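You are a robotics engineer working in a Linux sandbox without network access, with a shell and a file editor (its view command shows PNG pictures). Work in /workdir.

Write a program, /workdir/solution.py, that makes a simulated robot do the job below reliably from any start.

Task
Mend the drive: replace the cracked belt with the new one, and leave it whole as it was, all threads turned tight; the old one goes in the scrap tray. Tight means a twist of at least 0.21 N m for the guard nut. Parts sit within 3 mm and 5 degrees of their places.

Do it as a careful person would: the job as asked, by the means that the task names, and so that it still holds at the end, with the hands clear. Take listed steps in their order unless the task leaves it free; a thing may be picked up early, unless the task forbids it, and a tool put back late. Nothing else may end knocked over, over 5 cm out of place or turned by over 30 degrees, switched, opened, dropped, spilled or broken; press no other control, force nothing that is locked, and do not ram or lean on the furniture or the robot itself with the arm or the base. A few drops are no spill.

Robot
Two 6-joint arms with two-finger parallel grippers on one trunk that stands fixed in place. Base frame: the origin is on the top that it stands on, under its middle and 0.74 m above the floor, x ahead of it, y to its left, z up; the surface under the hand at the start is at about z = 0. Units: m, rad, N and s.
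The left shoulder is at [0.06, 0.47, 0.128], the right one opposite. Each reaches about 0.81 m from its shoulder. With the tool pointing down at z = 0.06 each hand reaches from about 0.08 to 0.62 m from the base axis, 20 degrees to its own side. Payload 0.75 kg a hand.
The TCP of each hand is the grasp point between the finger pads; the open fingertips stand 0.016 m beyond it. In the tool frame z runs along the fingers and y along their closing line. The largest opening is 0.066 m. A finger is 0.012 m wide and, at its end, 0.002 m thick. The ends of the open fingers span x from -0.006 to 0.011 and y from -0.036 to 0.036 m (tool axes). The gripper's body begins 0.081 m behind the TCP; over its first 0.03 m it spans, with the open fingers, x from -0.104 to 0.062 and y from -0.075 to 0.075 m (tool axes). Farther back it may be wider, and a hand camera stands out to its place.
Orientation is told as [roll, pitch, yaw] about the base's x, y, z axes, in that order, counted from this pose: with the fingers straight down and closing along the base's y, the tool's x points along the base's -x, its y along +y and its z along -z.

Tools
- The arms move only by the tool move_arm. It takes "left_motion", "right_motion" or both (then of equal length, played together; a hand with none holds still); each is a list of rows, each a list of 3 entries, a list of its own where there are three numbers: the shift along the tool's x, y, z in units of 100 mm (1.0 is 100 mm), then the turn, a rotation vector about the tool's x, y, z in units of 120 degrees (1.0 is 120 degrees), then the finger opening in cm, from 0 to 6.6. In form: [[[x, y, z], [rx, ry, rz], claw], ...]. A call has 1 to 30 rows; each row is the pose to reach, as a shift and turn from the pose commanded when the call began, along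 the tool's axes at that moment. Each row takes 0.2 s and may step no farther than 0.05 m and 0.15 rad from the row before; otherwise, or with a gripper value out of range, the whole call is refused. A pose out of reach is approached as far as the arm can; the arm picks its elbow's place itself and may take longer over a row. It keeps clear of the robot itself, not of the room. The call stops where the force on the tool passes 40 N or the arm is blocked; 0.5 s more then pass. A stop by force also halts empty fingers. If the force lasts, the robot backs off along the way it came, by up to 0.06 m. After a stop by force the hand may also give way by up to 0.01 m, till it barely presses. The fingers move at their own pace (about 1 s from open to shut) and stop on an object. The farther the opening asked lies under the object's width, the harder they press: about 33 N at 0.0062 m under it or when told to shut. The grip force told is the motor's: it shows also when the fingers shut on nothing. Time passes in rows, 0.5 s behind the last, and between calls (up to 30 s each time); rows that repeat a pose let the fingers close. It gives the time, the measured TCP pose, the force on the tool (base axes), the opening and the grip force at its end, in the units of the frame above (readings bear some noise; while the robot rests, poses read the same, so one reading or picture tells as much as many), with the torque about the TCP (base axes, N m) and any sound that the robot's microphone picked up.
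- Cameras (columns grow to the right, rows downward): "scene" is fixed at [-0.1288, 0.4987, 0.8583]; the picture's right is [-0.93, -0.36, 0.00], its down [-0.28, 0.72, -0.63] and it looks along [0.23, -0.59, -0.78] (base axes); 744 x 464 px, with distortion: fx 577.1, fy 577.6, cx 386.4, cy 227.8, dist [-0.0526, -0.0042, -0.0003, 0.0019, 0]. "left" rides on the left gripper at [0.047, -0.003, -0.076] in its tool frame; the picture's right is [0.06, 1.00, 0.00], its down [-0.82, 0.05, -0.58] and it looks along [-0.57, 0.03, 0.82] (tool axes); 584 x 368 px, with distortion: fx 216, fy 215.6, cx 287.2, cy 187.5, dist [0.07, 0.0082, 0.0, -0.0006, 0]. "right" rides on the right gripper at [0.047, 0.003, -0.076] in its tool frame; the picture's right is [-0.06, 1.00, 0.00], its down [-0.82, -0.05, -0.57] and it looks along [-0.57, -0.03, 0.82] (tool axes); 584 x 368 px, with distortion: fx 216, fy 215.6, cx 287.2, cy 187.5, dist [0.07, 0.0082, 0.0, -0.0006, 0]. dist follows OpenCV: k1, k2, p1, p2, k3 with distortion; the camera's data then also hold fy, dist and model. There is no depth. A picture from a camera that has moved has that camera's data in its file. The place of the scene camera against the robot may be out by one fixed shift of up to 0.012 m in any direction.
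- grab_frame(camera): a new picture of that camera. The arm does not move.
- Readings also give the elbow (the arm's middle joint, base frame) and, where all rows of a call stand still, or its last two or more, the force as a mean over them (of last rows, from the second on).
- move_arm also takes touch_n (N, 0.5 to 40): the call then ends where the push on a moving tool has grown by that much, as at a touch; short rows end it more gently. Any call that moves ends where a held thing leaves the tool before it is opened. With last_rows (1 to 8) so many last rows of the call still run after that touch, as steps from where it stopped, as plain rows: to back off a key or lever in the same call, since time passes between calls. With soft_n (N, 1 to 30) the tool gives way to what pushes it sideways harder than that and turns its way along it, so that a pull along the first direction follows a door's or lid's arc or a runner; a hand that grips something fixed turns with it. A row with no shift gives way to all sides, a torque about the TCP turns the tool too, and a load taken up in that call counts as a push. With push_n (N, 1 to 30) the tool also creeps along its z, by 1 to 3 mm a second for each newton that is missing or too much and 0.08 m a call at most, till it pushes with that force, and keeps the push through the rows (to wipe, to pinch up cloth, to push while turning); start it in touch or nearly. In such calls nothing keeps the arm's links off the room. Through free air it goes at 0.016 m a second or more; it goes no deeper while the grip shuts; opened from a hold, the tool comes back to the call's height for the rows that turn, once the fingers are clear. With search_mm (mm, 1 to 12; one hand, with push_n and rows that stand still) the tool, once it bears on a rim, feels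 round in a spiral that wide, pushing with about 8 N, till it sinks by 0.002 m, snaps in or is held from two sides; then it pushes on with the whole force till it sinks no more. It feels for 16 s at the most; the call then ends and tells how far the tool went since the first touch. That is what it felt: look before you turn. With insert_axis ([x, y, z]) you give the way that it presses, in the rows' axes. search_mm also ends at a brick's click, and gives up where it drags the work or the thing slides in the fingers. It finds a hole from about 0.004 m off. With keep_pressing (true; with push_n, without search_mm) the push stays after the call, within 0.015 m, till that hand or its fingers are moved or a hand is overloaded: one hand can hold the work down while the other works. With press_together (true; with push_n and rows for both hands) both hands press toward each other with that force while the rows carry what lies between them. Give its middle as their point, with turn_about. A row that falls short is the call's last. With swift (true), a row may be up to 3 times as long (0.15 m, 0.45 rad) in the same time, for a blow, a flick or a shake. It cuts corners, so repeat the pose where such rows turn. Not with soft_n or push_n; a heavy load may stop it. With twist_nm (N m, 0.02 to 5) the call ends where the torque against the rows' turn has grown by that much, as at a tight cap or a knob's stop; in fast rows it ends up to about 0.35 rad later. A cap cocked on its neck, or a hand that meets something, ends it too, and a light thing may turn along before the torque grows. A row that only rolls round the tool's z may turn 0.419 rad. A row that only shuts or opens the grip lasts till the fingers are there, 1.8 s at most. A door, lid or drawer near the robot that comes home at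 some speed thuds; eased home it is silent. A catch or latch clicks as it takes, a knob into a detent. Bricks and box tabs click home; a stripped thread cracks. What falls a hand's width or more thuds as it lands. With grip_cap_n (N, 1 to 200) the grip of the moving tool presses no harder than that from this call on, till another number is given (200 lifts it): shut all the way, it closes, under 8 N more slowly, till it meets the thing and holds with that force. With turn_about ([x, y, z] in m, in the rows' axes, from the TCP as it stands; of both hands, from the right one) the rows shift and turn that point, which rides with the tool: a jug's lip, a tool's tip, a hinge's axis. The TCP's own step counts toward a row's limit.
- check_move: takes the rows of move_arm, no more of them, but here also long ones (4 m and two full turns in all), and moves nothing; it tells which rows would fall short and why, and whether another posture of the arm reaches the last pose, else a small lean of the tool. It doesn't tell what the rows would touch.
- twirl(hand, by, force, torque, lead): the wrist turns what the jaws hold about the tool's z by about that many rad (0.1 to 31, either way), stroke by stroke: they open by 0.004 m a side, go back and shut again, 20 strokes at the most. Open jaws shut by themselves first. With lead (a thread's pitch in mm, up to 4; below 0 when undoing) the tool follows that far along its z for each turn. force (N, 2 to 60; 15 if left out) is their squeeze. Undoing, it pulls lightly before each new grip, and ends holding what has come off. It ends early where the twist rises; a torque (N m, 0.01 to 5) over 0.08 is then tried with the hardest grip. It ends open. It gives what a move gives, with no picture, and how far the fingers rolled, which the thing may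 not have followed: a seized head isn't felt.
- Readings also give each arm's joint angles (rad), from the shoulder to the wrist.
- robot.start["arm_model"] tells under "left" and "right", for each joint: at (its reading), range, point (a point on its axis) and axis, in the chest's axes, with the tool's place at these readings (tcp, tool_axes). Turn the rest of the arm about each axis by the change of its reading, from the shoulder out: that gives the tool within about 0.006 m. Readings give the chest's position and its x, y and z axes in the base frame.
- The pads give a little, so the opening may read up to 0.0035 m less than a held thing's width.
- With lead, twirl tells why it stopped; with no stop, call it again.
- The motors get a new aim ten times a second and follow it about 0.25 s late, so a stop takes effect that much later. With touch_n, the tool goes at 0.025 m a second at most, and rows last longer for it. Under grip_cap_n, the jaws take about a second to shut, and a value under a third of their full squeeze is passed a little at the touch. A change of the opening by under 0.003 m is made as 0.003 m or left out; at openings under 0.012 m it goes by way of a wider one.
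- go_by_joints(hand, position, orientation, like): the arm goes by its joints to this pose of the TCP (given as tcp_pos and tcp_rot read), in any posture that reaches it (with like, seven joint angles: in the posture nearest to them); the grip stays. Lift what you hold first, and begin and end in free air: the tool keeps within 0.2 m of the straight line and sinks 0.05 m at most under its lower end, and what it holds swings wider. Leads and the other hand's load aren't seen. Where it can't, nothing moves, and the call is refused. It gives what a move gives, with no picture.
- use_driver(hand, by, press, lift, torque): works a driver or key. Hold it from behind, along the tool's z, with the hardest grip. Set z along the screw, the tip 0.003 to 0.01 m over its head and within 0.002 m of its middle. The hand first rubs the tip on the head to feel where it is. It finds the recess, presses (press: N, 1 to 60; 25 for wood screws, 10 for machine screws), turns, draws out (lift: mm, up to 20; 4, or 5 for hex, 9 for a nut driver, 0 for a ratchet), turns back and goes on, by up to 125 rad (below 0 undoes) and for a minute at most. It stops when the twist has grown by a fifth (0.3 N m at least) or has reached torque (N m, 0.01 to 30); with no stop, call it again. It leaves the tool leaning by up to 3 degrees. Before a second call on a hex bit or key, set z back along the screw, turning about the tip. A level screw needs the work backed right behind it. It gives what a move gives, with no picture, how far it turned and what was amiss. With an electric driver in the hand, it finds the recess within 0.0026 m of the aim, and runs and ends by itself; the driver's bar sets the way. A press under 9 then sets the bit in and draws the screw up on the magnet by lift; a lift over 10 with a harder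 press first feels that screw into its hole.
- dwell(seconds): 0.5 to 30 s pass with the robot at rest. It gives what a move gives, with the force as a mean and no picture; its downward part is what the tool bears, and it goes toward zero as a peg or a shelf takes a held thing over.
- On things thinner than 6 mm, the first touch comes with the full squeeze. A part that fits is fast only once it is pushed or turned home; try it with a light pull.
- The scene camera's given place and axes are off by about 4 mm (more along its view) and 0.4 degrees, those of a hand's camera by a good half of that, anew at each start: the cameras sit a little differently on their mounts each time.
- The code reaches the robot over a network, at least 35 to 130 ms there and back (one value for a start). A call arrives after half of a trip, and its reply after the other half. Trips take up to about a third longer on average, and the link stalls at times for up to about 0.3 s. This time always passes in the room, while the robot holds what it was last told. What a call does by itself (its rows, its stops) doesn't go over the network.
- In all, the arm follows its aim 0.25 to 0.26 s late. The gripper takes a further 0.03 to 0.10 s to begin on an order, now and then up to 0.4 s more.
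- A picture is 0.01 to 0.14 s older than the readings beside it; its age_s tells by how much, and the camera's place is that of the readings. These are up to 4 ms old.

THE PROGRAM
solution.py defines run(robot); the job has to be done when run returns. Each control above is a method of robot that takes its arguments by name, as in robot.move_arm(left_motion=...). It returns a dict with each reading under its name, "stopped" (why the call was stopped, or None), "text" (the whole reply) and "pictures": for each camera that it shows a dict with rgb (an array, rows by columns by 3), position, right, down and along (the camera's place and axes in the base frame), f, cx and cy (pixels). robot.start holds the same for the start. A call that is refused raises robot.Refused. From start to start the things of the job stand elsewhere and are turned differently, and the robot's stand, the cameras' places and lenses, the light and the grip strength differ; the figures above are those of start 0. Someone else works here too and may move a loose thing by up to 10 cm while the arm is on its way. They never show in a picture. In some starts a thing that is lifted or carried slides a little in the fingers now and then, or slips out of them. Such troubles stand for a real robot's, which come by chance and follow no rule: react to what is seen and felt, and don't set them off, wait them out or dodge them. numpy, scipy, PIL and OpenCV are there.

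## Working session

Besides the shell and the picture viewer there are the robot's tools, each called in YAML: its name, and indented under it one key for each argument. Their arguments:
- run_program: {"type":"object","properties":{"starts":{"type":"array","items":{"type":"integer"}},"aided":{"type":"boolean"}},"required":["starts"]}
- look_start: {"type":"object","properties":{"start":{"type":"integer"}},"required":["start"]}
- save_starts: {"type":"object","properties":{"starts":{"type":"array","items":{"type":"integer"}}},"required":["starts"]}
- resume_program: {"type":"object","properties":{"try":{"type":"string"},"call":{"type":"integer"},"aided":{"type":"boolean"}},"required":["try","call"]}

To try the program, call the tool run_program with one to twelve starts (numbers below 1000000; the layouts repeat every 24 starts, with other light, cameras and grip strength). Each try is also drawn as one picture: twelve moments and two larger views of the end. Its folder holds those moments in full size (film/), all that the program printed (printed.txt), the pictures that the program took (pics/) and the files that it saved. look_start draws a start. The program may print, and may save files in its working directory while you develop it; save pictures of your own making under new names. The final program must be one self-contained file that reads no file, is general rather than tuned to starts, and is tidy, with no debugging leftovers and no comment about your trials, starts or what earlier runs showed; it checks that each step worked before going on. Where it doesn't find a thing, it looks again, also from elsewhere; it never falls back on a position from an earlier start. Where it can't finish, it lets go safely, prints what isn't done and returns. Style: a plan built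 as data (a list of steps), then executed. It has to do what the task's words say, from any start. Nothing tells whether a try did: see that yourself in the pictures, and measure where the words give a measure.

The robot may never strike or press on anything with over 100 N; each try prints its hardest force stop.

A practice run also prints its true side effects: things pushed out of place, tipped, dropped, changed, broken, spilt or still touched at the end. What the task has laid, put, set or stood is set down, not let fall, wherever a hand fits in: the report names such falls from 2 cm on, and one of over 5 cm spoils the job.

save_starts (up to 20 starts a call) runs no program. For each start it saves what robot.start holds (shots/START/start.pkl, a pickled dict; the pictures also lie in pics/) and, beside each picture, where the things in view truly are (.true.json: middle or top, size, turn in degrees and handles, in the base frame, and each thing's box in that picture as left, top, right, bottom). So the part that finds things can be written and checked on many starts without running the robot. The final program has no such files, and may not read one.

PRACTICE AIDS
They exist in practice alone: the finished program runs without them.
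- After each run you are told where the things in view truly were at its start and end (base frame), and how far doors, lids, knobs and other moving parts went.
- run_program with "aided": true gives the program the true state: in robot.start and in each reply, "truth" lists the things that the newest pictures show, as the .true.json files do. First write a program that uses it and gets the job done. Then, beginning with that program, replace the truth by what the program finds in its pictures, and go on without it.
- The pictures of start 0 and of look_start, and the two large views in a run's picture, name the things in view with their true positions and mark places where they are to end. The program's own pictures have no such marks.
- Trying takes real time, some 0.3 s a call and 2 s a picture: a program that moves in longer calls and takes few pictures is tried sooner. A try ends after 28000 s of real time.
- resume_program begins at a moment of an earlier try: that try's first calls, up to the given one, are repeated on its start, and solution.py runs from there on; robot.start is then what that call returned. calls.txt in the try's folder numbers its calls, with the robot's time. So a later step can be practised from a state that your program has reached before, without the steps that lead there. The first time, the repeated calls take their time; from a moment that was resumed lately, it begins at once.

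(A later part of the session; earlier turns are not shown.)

```bash
cd /workdir && cat src/c_belief.py src/d_arm.py
```

```text
# ---------------------------------------------------------------- what is known

def spread(side, up, lean, turn):
    """Standard deviations of a level thing's pose, from mm and degrees."""
    return np.array([side * MM, side * MM, up * MM, lean * DEG, lean * DEG, turn * DEG])


class Belief:
    """One joint Gaussian over small corrections to all poses."""

    def __init__(self):
        self.mean, self.cov = np.zeros(0), np.zeros((0, 0))

    def add(self, sigma):
        self.mean = np.r_[self.mean, np.zeros(len(sigma))]
        self.cov = block_diag(self.cov, np.diag(np.square(sigma)))
        return np.arange(len(self.mean) - len(sigma), len(self.mean))

    def forget(self, slots, sigma, keep=0.0):
        self.mean[slots] *= keep
        self.cov[slots] *= keep
        self.cov[:, slots] *= keep
        self.cov[slots, slots] += (1 - keep ** 2) * np.square(sigma)

    def loosen(self, slots, sigma):
        self.cov[slots, slots] += np.square(sigma)

    def solve(self, slopes, misses, weights):
        """Mean and covariance given weighted linear measurements of the change from the present mean."""
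        weighted = slopes.T * weights
        cov = np.linalg.solve(np.eye(len(self.mean)) + self.cov @ weighted @ slopes, self.cov)
        cov = (cov + cov.T) / 2
        return self.mean + cov @ weighted @ misses, cov


class Body:
    """A rigid thing that rests on the table (no parent), sits on another body or is held by an arm."""

    def __init__(self, belief, name, shape):
        self.belief, self.name, self.shape = belief, name, shape
        self.slots = belief.add(np.zeros(6))
        self.parent = self.seat = None

    def pose(self, mean=None):
        mean = self.belief.mean if mean is None else mean
        T = self.seat @ nudge(mean[self.slots])
        return T if self.parent is None else self.parent.pose(mean) @ T

    def is_placed(self):
        return self.seat is not None and (not isinstance(self.parent, Body) or self.parent.is_placed())

    def chain(self):
        return list(self.slots) + ([] if self.parent is None else self.parent.chain())

    def put(self, parent, seat, sigma):
        self.parent, self.seat = parent, seat
        self.belief.forget(self.slots, sigma)

    def hand_to(self, parent, sigma):
        """Give the body another parent where it stands."""
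        self.put(parent, self.pose() if parent is None else inv(parent.pose()) @ self.pose(), sigma)


def twists(camera, body, mean):
    """How each correction shifts and turns a body in the camera's axes."""
    result = np.zeros((6, len(mean)))
    seen_from = camera.eye(mean)
    back = inv(inv(seen_from) @ body.pose(mean))
    own = camera.chain()
    for slot in set(own) ^ set(body.chain()):
        other = mean.copy()
        other[slot] += 1e-5
        T = inv(camera.eye(other) if slot in own else seen_from) @ body.pose(other) @ back
        result[:, slot] = np.r_[T[:3, 3], (T - T.T)[[2, 0, 1], [1, 2, 0]] / 2] / 1e-5
    return result


def fit(belief, camera, picture, bodies, wanted, rough=()):
    """Correct the belief till the wanted bodies' outlines lie on the picture's edges.

    The rough bodies are first sought in a wide window. Returns the new mean and covariance, and for each wanted
    body the length of outline in pixels that should show and the share of it that was found in place.
    """
    mean, cov = belief.mean, belief.cov
    picture.camera = camera.eye(mean)
    motion = {bodies.index(body): twists(camera, body, mean) for body in wanted}

    def trace(chosen):
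        picture.camera = camera.eye(mean)
        edges = Outline(picture, [(b.shape, b.pose(mean)) for b in bodies], [bodies.index(b) for b in chosen])
        local, slopes = picture.slopes(edges.points, edges.normals), np.zeros((len(edges), len(mean)))
        for k, twist in motion.items():
            slopes[edges.owner == k] = local[edges.owner == k] @ twist
        return edges, slopes

    if rough:
        edges, slopes = trace(rough)
        if len(edges) > 10:
            shift = picture.best_shift(edges.pixels, edges.normals, edges.paint, 48)
            mean, _ = belief.solve(slopes, edges.normals @ shift, np.full(len(edges), 10 / len(edges)))
    for widest in (16, 12, 8, 5, 3, 2.5):
        edges, slopes = trace(wanted)
        if not len(edges):
            return belief.mean, belief.cov, {body: (0.0, 0.0) for body in wanted}
        reach = np.clip(3 * np.sqrt(((slopes @ belief.cov) * slopes).sum(1)) + 1.5, 2.5, widest)
        found, clear = picture.find_edges(edges.pixels, edges.normals, edges.paint, reach)
        size = np.minimum(edges.size, 5) * np.where(edges.paint == METAL, 0.02, 1)
        weight = clear * size / 3 / np.maximum(1, np.bincount(edges.owner, size)[edges.owner] / 200) / 0.5 ** 2
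        misses, left = found + slopes @ (mean - belief.mean), found
        for tolerance in (0.7, 0.35, 0.25):
            mean, cov = belief.solve(slopes, misses, weight / (1 + (left / (tolerance * np.maximum(reach, 4))) ** 2))
            left = misses - slopes @ (mean - belief.mean)
    picture.camera = camera.eye(mean)
    picture.fitted = edges, left, clear
    in_place = size * (clear > 0.3) * (np.abs(left) < 1.5)
    owners = {body: edges.owner == bodies.index(body) for body in wanted}
    return mean, cov, {body: (size[m].sum(), in_place[m].sum() / (size[m].sum() + 1e-9)) for body, m in owners.items()}


# ---------------------------------------------------------------- arms

TIP = 16.1 * MM
OPEN = 66 * MM
HAND_LENGTH = 0.2
CAMERA_MOUNT = {"left": nudge([0.04719, -0.0026, -0.07558, -0.49021, -0.46185, 1.45885]),
                "right": nudge([0.04699, 0.00281, -0.07522, -0.46841, -0.49783, 1.57458])}
FINGER_EDGES = np.array([[[8.45, 0, 16.1], [-1.3, 0, 16.1]], [[17.8, 22.07, -30.3], [8.45, 2.07, 16.1]],
                         [[-1.3, 0, 16.1], [-22.0, 5.75, -40.3]]]) * MM
FINGER_SOLIDS = [np.array([[8.4, 0, 16.1], [-1.3, 0, 16.1], [8.4, 2.1, 16.1], [-1.3, 2.1, 16.1],
                           [21.8, 31, -50], [21.8, 6, -50], [-30, 8, -62], [-30, 31, -62]]) * MM,
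                 np.array([[x, y, z] for x, z in ((30.6, -52), (-30, -62), (29, -66)) for y in (6, 60)]) * MM]
JOINT_ERRORS = np.array([1, 1.2, 1.5, 2, 2.5, 3]) * DEG
FINGER = Shape([(solid, DARK, True) for solid in FINGER_SOLIDS])
PALM = Shape([box((-32, 32), (-75, 75), (-115, -81), DARK), box((30, 62), (-16, 16), (-100, -68), DARK),
              box((-125, -30), (-25, 25), (-150, -95), DARK)])
WOBBLE = np.array([0.4 * MM] * 3 + [0.2 * DEG] * 3)


class Chain:
    """The kinematics of one arm."""
    JOINTS = [0, 1, 3, 4, 5, 6]

    def __init__(self, model, chest):
        self.zero, self.range = np.array(model["at"])[self.JOINTS], np.array(model["range"])[self.JOINTS]
        self.points = np.array(model["point"])[self.JOINTS] + chest
        self.axes = unit(np.array(model["axis"])[self.JOINTS])
        u, _, v = np.linalg.svd(np.transpose(model["tool_axes"]))
        self.tool = pose(np.array(model["tcp"]) + chest, u @ v)

    def forward(self, joints):
        """The tool's pose, and each joint's point and axis."""
        T, points, axes = np.eye(4), [], []
        for axis, point, angle in zip(self.axes, self.points, joints - self.zero):
            points.append(apply(T, point))
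            axes.append(T[:3, :3] @ axis)
            R = rot(axis * angle)
            T = T @ pose(point - R @ point, R)
        return T @ self.tool, np.array(points), np.array(axes)

    def jacobian(self, joints):
        T, points, axes = self.forward(joints)
        return T, np.c_[np.cross(axes, T[:3, 3] - points), axes].T

    def inverse(self, goal, joints):
        """The joint angles for a pose, near the given ones; None where it is out of reach."""
        for _ in range(40):
            T, J = self.jacobian(joints)
            miss = offset(goal, T)
            if np.abs(miss).max() < 1e-5:
                return joints
            step = np.linalg.solve(J.T @ J + 1e-6 * np.eye(6), J.T @ miss)
            joints = joints + step * min(1, 0.4 / np.abs(step).max())
        return None


class Arm:
    """One arm. All its poses are true ones: the readings corrected by the belief."""

    def __init__(self, robot, belief, side):
        self.robot, self.belief, self.side = robot, belief, side
        self.kinematics = Chain(robot.start["arm_model"][side], np.array(robot.start["chest position"]))
        self.joint_slots, self.shift_slots = belief.add(JOINT_ERRORS), belief.add([6 * MM] * 3)
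        self.wobble_slots = belief.add(WOBBLE)
        self.mount = CAMERA_MOUNT[side]
        self.shoulder, self.load, self.heard = self.kinematics.points[1], None, ""
        self.slack, self.owed = np.zeros(6), np.zeros(6)
        self.read(robot.start)
        self.claw, self.last_seen = min(self.gap, OPEN), self.pose()

    def read(self, reply):
        reading = {key[len(self.side) + 1:]: value for key, value in reply.items() if key.startswith(self.side + "_")}
        T = pose(reading["tcp_pos"], Rotation.from_euler("xyz", reading["tcp_rot"]).as_matrix() @ DOWN)
        rough = np.array(reading["joint angles"])[Chain.JOINTS]
        exact = self.kinematics.inverse(T, rough)
        self.joints = rough if exact is None else exact
        self.gap, self.force = reading["finger_gap"], np.array(reading["wrist_force"])
        self.torque = np.array(reading["torque"])
        self.stopped = reply["stopped"]
        self.heard += " ".join(line for line in reply["text"].splitlines() if "heard" in line)

    def pose(self, mean=None, joints=None):
        mean = self.belief.mean if mean is None else mean
        T = self.kinematics.forward((self.joints if joints is None else joints) + mean[self.joint_slots])[0]
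        return pose(mean[self.shift_slots]) @ T @ nudge(mean[self.wobble_slots])

    def eye(self, mean=None):
        return self.pose(mean) @ self.mount

    def chain(self):
        return [*self.joint_slots, *self.shift_slots, *self.wobble_slots]

    def joints_for(self, goal, near=None):
        """The joint readings at which the tool truly stands at goal, or None."""
        mean = self.belief.mean
        goal = pose(-mean[self.shift_slots]) @ goal @ inv(nudge(mean[self.wobble_slots]))
        joints = self.kinematics.inverse(goal, (self.joints if near is None else near) + mean[self.joint_slots])
        return None if joints is None else joints - mean[self.joint_slots]

    def friction(self, joints):
        """How far each joint's aim has to lead before the joint follows."""
        reach = length((self.kinematics.forward(joints)[0][:3, 3] - self.kinematics.points[0])[:2])
        return np.array([3, 4 + 26 * reach, 9, 2, 5, 3]) * 1e-3

    def polar(self, T):
        """A tool pose as bearing, reach and height from the shoulder, two leans and the wrist's swing."""
        x, y = (T[:3, 3] - self.shoulder)[:2]
        bearing = np.arctan2(y, x)
        angles = Rotation.from_matrix(rot([0, 0, -bearing]) @ T[:3, :3] @ DOWN).as_euler("XYZ")
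        return np.r_[bearing, np.hypot(x, y), T[2, 3], angles]

    def cartesian(self, polars):
        """The tool poses of polar ones."""
        bearing, reach, z = np.transpose(polars)[:3]
        T = np.tile(np.eye(4), (len(polars), 1, 1))
        T[:, :3, 3] = self.shoulder * [1, 1, 0] + np.c_[reach * np.cos(bearing), reach * np.sin(bearing), z]
        turn = Rotation.from_euler("z", bearing[:, None]) * Rotation.from_euler("XYZ", np.array(polars)[:, 3:])
        T[:, :3, :3] = turn.as_matrix() @ DOWN
        return T

    def stretch(self, poses):
        """How far the wrist is from the shoulder at each tool pose."""
        return length(poses[..., :3, 3] - HAND_LENGTH * poses[..., :3, 2] - self.shoulder)

    def way(self, corners, pace):
        """The tool poses, one a row, from here through polar corners; the first and last steps are short."""
        corners = np.array([self.polar(self.pose(joints=self.joints + self.owed)), *corners])
        change = np.diff(corners, axis=0)
        far = length(np.c_[change[:, 0] * np.maximum(corners[1:, 1], corners[:-1, 1]), change[:, 1:3]])
        turn = np.abs(change[:, 0] + change[:, 5]) + length(change[:, 3:5])
        rows = np.cumsum(np.r_[0, np.maximum(far / pace, np.maximum(turn, np.abs(change[:, 5])) / 0.11) + 1e-6])
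        count = int(rows[-1]) + 1
        shares = np.cumsum([0.5] + [1] * (count - 1) + [0.5] if count > 2 else [1] * count) / count
        return self.cartesian(np.transpose([np.interp(shares * rows[-1], rows, column) for column in corners.T]))

    def follow(self, waypoints, rest=1, lead=True, wound=0.5, **options):
        """Move through joint readings, one a row, leading each joint by its friction.

        The share wound of what the joints fall short of is taken to stay in them as a spring's tension.
        """
        before, slack, rows = self.joints + self.owed, self.slack, [np.zeros(6)]
        aim = self.kinematics.forward(before + slack * self.friction(before))[0]
        for joints, ahead in zip(waypoints, waypoints[2:] + waypoints[-1:] * 2):
            if lead:
                slack = np.clip(slack + 2 * (ahead - before) / self.friction(joints), -1, 1)
            step = offset(inv(aim) @ self.kinematics.forward(joints + slack * self.friction(joints))[0])
            count = int(max(length((step - rows[-1])[:3]) / 0.048, length((step - rows[-1])[3:]) / 0.145)) + 1
            rows.extend(np.linspace(rows[-1], step, count + 1)[1:])
            before = joints
        self.send([(row, self.claw) for row in rows[1:] + rows[-1:] * rest], **options)
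        if not self.stopped:
            self.slack, self.owed = slack, wound * (waypoints[-1] - self.joints)

    def send(self, rows, **options):
        """Play rows of (shift and turn, claw)."""
        motion = [[(step[:3] * 10).tolist(), (step[3:] / (120 * DEG)).tolist(), claw * 100] for step, claw in rows]
        self.read(self.robot.move_arm(**{self.side + "_motion": motion}, **options))
        if self.stopped:
            self.slack, self.owed = np.zeros(6), np.zeros(6)
        if self.load and self.gap < 0.4 * self.load.width:
            raise Trouble(f"the {self.load.name} has left the fingers")

    def move(self, corners, claw=None, pace=35 * MM, **options):
        """Go through polar corners; False if the move was stopped."""
        self.claw, waypoints = self.claw if claw is None else claw, [self.joints]
        for T in self.way(corners, pace):
            waypoints.append(self.joints_for(T, waypoints[-1]))
            if waypoints[-1] is None:
                raise Trouble(f"the way of the {self.side} arm is out of its reach")
        for part in np.array_split(waypoints[1:], 1 + len(waypoints) // 27):
            self.follow(list(part), **options)
            if self.stopped:
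                return False
        return True

    def glide(self, goal, claw=None, pace=35 * MM, **options):
        return self.move([self.polar(goal)], claw, pace, **options)

    def trim(self, goal, side=0.6 * MM, along=0.6 * MM, up=2 * MM, lean=0.9 * DEG):
        """Work off what friction has left of the way to goal; side counts along the fingers' closing line."""
        self.owed = np.zeros(6)
        for _ in range(10):
            miss = offset(goal, self.pose())
            ahead, aside = miss[:2] @ unit(goal[:2, :2].T).T
            if np.hypot(aside / side, ahead / along) < 1 and abs(miss[2]) < up and length(miss[3:]) < lean:
                return True
            before, friction = self.joints, self.friction(self.joints)
            step = np.linalg.solve(self.kinematics.jacobian(before)[1], miss * [1, 1, 0.7, 0.5, 0.5, 0.5])
            self.follow([before + step], lead=False, wound=0)
            self.slack = np.clip(self.slack + (step - self.joints + before) / friction, -1, 1)
        return False

    def set_claw(self, claw, **options):
        self.claw = claw
        self.send([(np.zeros(6), claw)], **options)

    def relax(self):
        """Take back what the arm was told to go beyond the thing that it touches."""
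        self.slack = 0.5 * self.slack
        self.follow([self.joints], lead=False, wound=0)

    def roll_room(self):
        """How far the wrist can roll about the tool's z, backward (below 0) and forward."""
        return np.sort((np.array([-2.9, 2.9]) - self.joints[5]) * -np.sign(self.kinematics.axes[5, 2]))

    def roll(self, stages, rate=0.415, **options):
        """Pass through stages of (angle about the tool's z, shift along it, claw), all counted from the start."""
        rows, before = [], np.zeros(6)
        for angle, shift, self.claw in stages:
            stage = np.array([0, 0, shift, 0, 0, angle])
            count = max(1, int(np.ceil(abs(angle - before[5]) / rate)))
            rows += [(row, self.claw) for row in np.linspace(before, stage, count + 1)[1:]]
            before = stage
        self.send(rows, **options)

    def picture(self):
        picture = Picture(self.robot.grab_frame(camera=self.side)["pictures"][self.side])
        moved = offset(self.pose(), self.last_seen)
        self.belief.forget(self.wobble_slots, WOBBLE, 0.9 * np.exp(-length(moved[:3]) / 0.08 - length(moved[3:])))
        self.last_seen, picture.camera, picture.gap, picture.joints = self.pose(), self.eye(), self.gap, self.joints
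        for sign in (-1, 1):
            for solid in FINGER_SOLIDS:
                corners = (solid + [0, self.gap / 2, 0]) * [1, sign, 1]
                pixels = picture.project(np.linspace(corners[:, None], corners[None], 8).reshape(-1, 3), self.mount)
                cv2.fillConvexPoly(picture.hidden, cv2.convexHull(pixels.round().astype(np.int32)), 1)
        picture.hidden = cv2.dilate(picture.hidden, np.ones((5, 5)))
        return picture

    def find_mount(self, pictures):
        """Fit the camera's place on the hand to the fingers' edges; returns the share of them that fits."""
        belief, mean = Belief(), np.zeros(6)
        belief.add([2 * MM] * 3 + [0.25 * DEG] * 3)
        for reach in (20, 12, 6, 3, 2, 2):
            self.mount, measured = CAMERA_MOUNT[self.side] @ nudge(mean), []
            for picture in pictures:
                picture.camera, hidden, picture.hidden = self.mount, picture.hidden, 0 * picture.hidden
                for sign in (-1, 1):
                    for (a, b), count in zip((FINGER_EDGES + [0, picture.gap / 2, 0]) * [1, sign, 1], (8, 20, 20)):
                        points = np.linspace(a, b, count)[2:-2]
                        pixels = picture.project(points)
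                        normals = unit(picture.project(points + 1e-3 * (b - a)) - pixels)[:, ::-1] * [-sign, sign]
                        found, clear = picture.find_edges(pixels, normals, np.full(len(points), DARK), reach)
                        measured.append(np.c_[-picture.slopes(points, normals), found, clear])
                picture.hidden = hidden
            slopes, found, clear = (np.vstack(measured)[:, columns] for columns in (slice(6), 6, 7))
            mean, _ = belief.solve(slopes, found + slopes @ mean, clear / (1 + (3 * found / reach) ** 2) / 0.3 ** 2)
        self.mount = CAMERA_MOUNT[self.side] @ nudge(mean)
        return np.mean((clear > 0.5) & (np.abs(found) < 0.6))
```

```bash
cd /workdir && cat src/e_models.py src/f_sight.py src/g_bench.py
```

```text
# ---------------------------------------------------------------- the parts

STUD_X = 112
PULLEYS = {"large": (-52, 32), "small": (60, 22)}
BELT_LEAN = np.arcsin(10 / 112)


def belt_pieces():
    """The belt as a ring of short pieces round the pulleys' places."""
    (x0, r0), (x1, r1) = PULLEYS.values()
    side = np.pi / 2 - BELT_LEAN
    corners = [(x0, r0 - 2, a) for a in np.linspace(side, 2 * np.pi - side, 13)]
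    corners += [(x1, r1 - 2, a) for a in np.linspace(-side, side, 9)]
    posts = [np.array([[x + r * np.cos(a), r * np.sin(a), z] for r in (outer - 3, outer) for z in (0, 15)]) * MM
             for x, outer, a in corners]
    return [(np.vstack([a, b]), DARK, True) for a, b in zip(posts, posts[1:] + posts[:1])]


DRIVE = Shape([box((-160, 160), (-50, 50), (0, 4), DARK), box((-135, 135), (-46, 46), (4, 46), DARK, 0, False),
               box((-137, 137), (-51.6, 51.6), (46, 50), METAL)]
              + [disc(x, radius, z, METAL, 6, False) for x in (-STUD_X, STUD_X)
                 for radius, z in ((7, (50, 105)), (4, (105, 122)))])
WHEELS = Shape([disc(x, radius - less, z, METAL, 16, False) for x, radius in PULLEYS.values()
                for less, z in ((0, (52, 56)), (6, (56, 73)))])
GUARD = Shape([box((-128, 128), (-39, 39), (15, 18), YELLOW), box((-128, 128), (-41, -38), (0, 18), YELLOW, 1.2),
               box((-128, 128), (38, 41), (0, 18), YELLOW, 1.2), box((-25, 25), (-7, 7), (18, 40), DARK, 3)])
NUT = Shape([disc(0, 14.5, (6, 18), DARK), disc(0, 9, (0, 6), DARK, 16)])
FLANGES = {size: Shape([disc(0, radius, (0, 3), RED), disc(0, 11.8, (3, 18), RED, 16)])
           for size, (_, radius) in PULLEYS.items()}
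BELT = Shape(belt_pieces())
TRAY = Shape([box((-120, 120), (-75, 75), (0, 8), RED)]
             + [box((-120, 120), (63 * sign, 75 * sign), (8, 45), RED) for sign in (-1, 1)]
             + [box((108 * sign, 120 * sign), (-75, 75), (8, 45), RED) for sign in (-1, 1)])
MAST = np.vstack([disc(x, 21, (z, z), DARK, 12)[0] for x, z in ((0, 90), (-185, 600))]), DARK, False
STAND = Shape([MAST, disc(0, 45, (0, 50), LIGHT, 16, False), disc(0, 38, (50, 115), DARK, 12, False)]
              + [solid for y in (-470, 470) for solid in (
                  disc(60, 105, (0, 20), DARK, 12, False, y), disc(60, 62, (20, 80), DARK, 12, False, y),
                  disc(60, 50, (80, 150), DARK, 12, False, y), box((-110, 60), (y - 45, y + 45), (0, 60), DARK, 0, False))])
ALL_ROUND = np.arange(0, 360, 15) * DEG


class Part(Body):
    """A loose thing, with the paint that it is known by, the tool's poses on it and its place in the drive."""
    paint, turns = DARK, [0.0]
    owner = place = last_place = None

    def belongs(self, owner, x, z):
        self.owner, self.place = owner, flat(x * MM, 0, z * MM)
        return self

    def home(self):
        return self.owner.pose() @ self.place

    def mount(self):
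        self.put(self.owner, self.place, spread(0.15, 0.1, 0.05, 0.05))
        return self

    def off_home(self):
        return offset(inv(self.home()) @ self.pose())

    def lose(self):
        self.last_place, self.parent, self.seat = self.pose()[:3, 3], None, None


class Nut(Part):
    width, claw, entry, turns = 29 * MM, 45 * MM, 14 * MM, ALL_ROUND
    grips = [grip_at(z=21 * MM)]


class Flange(Part):
    width, claw, entry, turns, paint = 23 * MM, 40 * MM, 10 * MM, ALL_ROUND, RED
    grips = [grip_at(z=22 * MM)]


class Guard(Part):
    width, claw, entry, paint = 14 * MM, 36 * MM, 17 * MM, YELLOW
    grips = [grip_at(z=38 * MM, yaw=yaw) for yaw in (0, np.pi)]


class Belt(Part):
    width, claw, entry, turns = 2.2 * MM, 20 * MM, 17 * MM, [0.0, -12 * DEG, 12 * DEG]
    grips = [grip_at(x * MM, side * (24 - x * np.tan(BELT_LEAN)) * MM, 19 * MM, yaw - side * BELT_LEAN)
             @ pose(rotation=rot([0, -lean * DEG, 0]))
             for x, yaw in ((24, np.pi), (-2, 0)) for side in (-1, 1) for lean in (0, 8, 15)]


class NewBelt(Belt):
    paint = GREEN


class Tray(Part):
    paint = RED


# ---------------------------------------------------------------- seeing

GRID = 4 * MM
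CELLS = np.stack(np.meshgrid(np.arange(-0.3, 0.7, GRID), np.arange(-0.75, 0.75, GRID), indexing="ij"), -1)
GOOD_SHARE = 0.7


def top_view(picture, values, z, placed):
    """A map of a picture's values on the level plane z; nan where fingers or placed shapes are in the way."""
    coarse = np.stack(np.meshgrid(np.arange(1.5, picture.width, 4), np.arange(1.5, picture.height, 4)), -1)
    covered = cast(placed, picture.camera[:3, 3], picture.rays(coarse))[0].reshape(coarse.shape[:2]) < np.inf
    covered = cv2.resize(covered.astype(np.float32), (picture.width, picture.height)) + picture.hidden
    values = np.where(cv2.dilate(covered, np.ones((9, 9))) > 0.5, np.nan, values).astype(np.float32)
    return picture.sample(picture.project(np.dstack([CELLS, np.full(CELLS.shape[:2], z)])), values, np.nan)


def likenesses(picture, shape, paint, z, placed, allowed=1.0):
    """The level poses at height z where a picture shows most of a paint on a shape and least around it."""
    seen = top_view(picture, paints(picture.image)[..., paint], z + shape.middle[2], placed)
    size = int(shape.radius / GRID) + 8
    across = np.arange(-2 * size, 2 * size + 1) * GRID / 2
    outside = heights([(shape, np.eye(4))], np.stack(np.meshgrid(across, across, indexing="ij"), -1)) == 0
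    apart = ndimage.distance_transform_edt(outside) * GRID / 2
    yaws, scores = np.arange(0, 360, 6) if shape.radius > 0.06 else [0], []
    for yaw in yaws:
        turned = ndimage.rotate(apart, yaw, reshape=False, order=1, cval=1)[::2, ::2]
        on, off = [band / band.sum() for band in (turned < 3 * MM, (turned > 11 * MM) & (turned < 26 * MM))]
        scores.append(cv2.filter2D(np.nan_to_num(seen), -1, on) - cv2.filter2D(np.nan_to_num(seen, nan=0.3), -1, off))
    scores, best = np.array(scores) * allowed, []
    while len(best) < 3 and scores.max() > 0.15:
        k, i, j = np.unravel_index(scores.argmax(), scores.shape)
        best.append(flat(*CELLS[i, j], z, yaws[k] * DEG))
        alike = np.abs(wrap(np.array(yaws) - yaws[k], 360)) < 60
        scores[alike] *= length(CELLS - CELLS[i, j]) > 0.04
    return best


class Scene:
    """The bodies on the table, and how pictures correct what is known of them."""

    def __init__(self):
        self.belief = Belief()
        self.bodies = []

    def add(self, kind, *details):
        self.bodies.append(kind(self.belief, *details))
        return self.bodies[-1]

    def known(self, but=()):
        return [body for body in self.bodies if body.is_placed() and body not in but]

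    def placed(self, but=()):
        return [(body.shape, body.pose()) for body in self.known(but)]

    def match(self, arm, picture, wanted, rough=(), needed=()):
        """Correct the belief by those wanted bodies that the picture shows about where they should be.

        Returns the pixels of outline seen of each. Nothing is corrected unless the needed ones are among them.
        """
        wanted = [body for body in wanted if body.is_placed()]
        while wanted:
            mean, cov, seen = fit(self.belief, arm, picture, self.known(), wanted, [b for b in rough if b in wanted])
            misfits = [body for body, (size, share) in seen.items() if size > 15 and share < GOOD_SHARE]
            worst = min(misfits, key=lambda body: seen[body][1], default=None)
            if worst in needed or any(seen[body][0] < 60 for body in needed):
                break
            if worst is None:
                self.belief.mean, self.belief.cov = mean, cov
                return {body: size for body, (size, _) in seen.items() if size > 15}
            wanted.remove(worst)
        picture.camera = arm.eye()
        return {}


# ---------------------------------------------------------------- where there is room

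HOVER = 35 * MM
HIGHEST = 0.31
CLUTTER_HEIGHT = 0.28


def grown(values, radius):
    size = 2 * round(radius / GRID) + 1
    return cv2.dilate(values.astype(np.float32), cv2.getStructuringElement(cv2.MORPH_ELLIPSE, (size, size)))


def cell_of(points):
    index = ((points[..., :2] - CELLS[0, 0]) / GRID + 0.5).astype(int)
    return np.clip(index[..., 0], 0, CELLS.shape[0] - 1), np.clip(index[..., 1], 0, CELLS.shape[1] - 1)


def hand_probes(claw, load=None, held=None):
    """Points on a hand with open fingers, and on a load that it holds."""
    finger = FINGER.probes + [0, claw / 2, 0]
    return np.vstack([PALM.probes, finger, finger * [1, -1, 1]] + ([apply(held, load.shape.probes)] if load else []))


def strain(arm, T):
    """How awkward a tool pose is for an arm; infinite where it cannot work."""
    _, reach, _, _, _, swing = arm.polar(T)
    stretch = max(arm.stretch(T), arm.stretch(raised(T, HOVER)))
    if stretch > 0.592 or reach < 0.15 or abs(swing) > 166 * DEG:
        return np.inf
    return 2 * ramp(stretch, 0.44, 0.592) ** 2 + 2 * ramp(reach, 0.24, 0.15) ** 2 + 0.1 * swing ** 2 + tilt(T)


class Bench(Scene):
    """The scene with a map of the table: where it is blank, and where unknown things stand."""

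    def __init__(self):
        super().__init__()
        self.blank = self.clutter = np.zeros(CELLS.shape[:2])

    def map_table(self, pictures):
        votes = np.zeros((3, *CELLS.shape[:2]))
        for picture in pictures:
            grey, top = picture.image.mean(-1), picture.image.max(-1)
            grain = np.abs(cv2.GaussianBlur(grey, (0, 0), 1) - cv2.GaussianBlur(grey, (0, 0), 3)) / (grey + 0.1)
            blank = (grey > 0.42) & (picture.image.min(-1) > 0.85 * top) & (grain < 0.022)
            floor = (picture.image[..., 1] > 1.15 * picture.image[..., 0]) & (grey < 0.5)
            seen = top_view(picture, blank + 2.0 * floor, 0, self.placed())
            slant = length(CELLS - picture.camera[:2, 3]) / picture.camera[2, 3]
            votes += np.array([np.abs(seen - 1) < 0.3, seen > 1.7, np.isfinite(seen)]) * (slant < 1.7) / (1 + slant ** 2) ** 2
        floor, blank = votes[1] > 0.5 * votes[2], votes[0] > 0.65 * votes[2]
        floor = grown(ndimage.binary_opening(floor, iterations=4), 16 * MM) > 0
        known = grown(heights(self.placed(), CELLS), 12 * MM) > 0
        patches, _ = ndimage.label((votes[2] > 0) & ~blank & ~floor & ~known)
        large = np.bincount(patches.ravel()) > 40
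        clutter = -grown(-grown((patches > 0) & large[patches], 44 * MM), 36 * MM) > 0
        self.blank = ((votes[2] > 0) | known) & ~floor & ~clutter
        self.clutter = np.minimum(4 * GRID * ndimage.distance_transform_edt(clutter), CLUTTER_HEIGHT)

    def hazard(self, but=()):
        """A function that tells how near probes on the tool come to anything, at each of some tool poses."""
        solid = heights(self.placed(but), CELLS)
        layers = [(weight, np.where(tops > 0, tops + margin, -1))
                  for weight, margin, tops in ((5, 0, solid), (1, 5 * MM, grown(solid, 8 * MM)),
                                               (0.3, 10 * MM, grown(solid, 16 * MM)), (0.1, 18 * MM, grown(solid, 28 * MM)),
                                               (0.5, 10 * MM, self.clutter), (0.2, 15 * MM, grown(self.clutter, 20 * MM)))]

        def rate(poses, probes):
            points = probes @ np.swapaxes(poses[:, :3, :3], 1, 2) + poses[:, None, :3, 3]
            cells = cell_of(points)
            touches = [(weight, (points[..., 2] < tops[cells]).sum(1)) for weight, tops in layers]
            return sum(weight * np.log2(1 + count) / 2 for weight, count in touches) + 5 * (points[..., 2] < -2 * MM).any(1)
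        return rate

    def route(self, arm, goal):
        """The polar corners of a short way to goal that keeps clear of everything."""
        start, end = arm.polar(arm.pose()), arm.polar(goal)
        rate = self.hazard([arm.load])
        probes = hand_probes(max(arm.claw, arm.gap), arm.load, arm.load and inv(arm.pose()) @ arm.load.pose())
        low, routes = max(start[2], end[2]), []
        for z, first, last, detour, turned in product(np.arange(low, max(low, HIGHEST) + 0.02, 0.03), (0, 0.3), (1, 0.7),
                                                      (0, -0.07, 0.07), (0.5, 0, 1)):
            corners = start + np.outer([first, 0.5, last, 1], end - start)
            corners[:3, 2] = z
            corners[1, 1] = max(corners[1, 1] + detour, 0.18)
            corners[:3, 5] = start[5] + (end - start)[5] * np.interp([first, 0.5, last], [0, 0.5, 1], [0, turned, 1])
            corners[:3, 5] += (turned != 0.5) * (start[0] + (end - start)[0] * turned - corners[:3, 0]) * [0, 1, 0]
            poses = arm.way(corners, 25 * MM)
            if arm.stretch(poses).max() < max(0.595, arm.stretch(poses[0])) + MM and np.abs(corners[:, 5]).max() < 172 * DEG:
                routes.append((len(poses) * 0.1 + rate(poses, probes).sum(), corners))
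        if not routes:
            raise Trouble(f"the {arm.side} arm has no way there")
        return min(routes, key=lambda route: route[0])[1]

    def easiest(self, choices, but, claw, load=None):
        """The choice with the least strain and hazard among (choice, arm, tool poses, extra cost)."""
        rate, rated = self.hazard(but), []
        for choice, arm, poses, extra in choices:
            probes = hand_probes(claw, load, load and inv(arm.pose()) @ load.pose())
            cost = extra + sum(strain(arm, T) for T in poses)
            if np.isfinite(cost):
                rated.append((cost + rate(np.array(poses), probes).sum(), choice))
        if not rated:
            raise Trouble("no hand reaches there")
        return min(rated, key=lambda entry: entry[0])[1]

    def parking(self, arm, part, grip, reserved=()):
        """A blank place on the table for a part, as near to where it is as there is room."""
        taken = heights(self.placed([part]) + list(reserved), CELLS) > 0
        room = np.minimum(ndimage.distance_transform_edt(~taken), ndimage.distance_transform_edt(self.blank) + 3) * GRID
        spots = CELLS[::3, ::3][room[::3, ::3] > 30 * MM]
        spots = spots[np.abs(length(spots - arm.shoulder[:2]) - 0.33) < 0.15]
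        now, choices = part.pose(), []
        outline = part.shape.probes
        for turn in np.arange(-90, 91, 15) * DEG if isinstance(part, Guard) else [0]:
            yaw = heading(now) + turn
            free = room[cell_of(spots[:, None] + apply(flat(yaw=yaw), outline)[:, :2])].min(1)
            cost = 4 * length(spots - now[:2, 3]) + 0.3 * abs(turn) + 2 * ramp(free, 40 * MM, 18 * MM) ** 2
            for k in np.flatnonzero(free > 18 * MM):
                facing = yaw if isinstance(part, Guard) else arm.polar(flat(*spots[k]))[0]
                choices.append((cost[k], flat(*spots[k], 0, facing)))
        choices.sort(key=lambda choice: choice[0])
        return self.easiest([(T, arm, [T @ grip], cost) for cost, T in choices[:600]], [part], part.claw)
```

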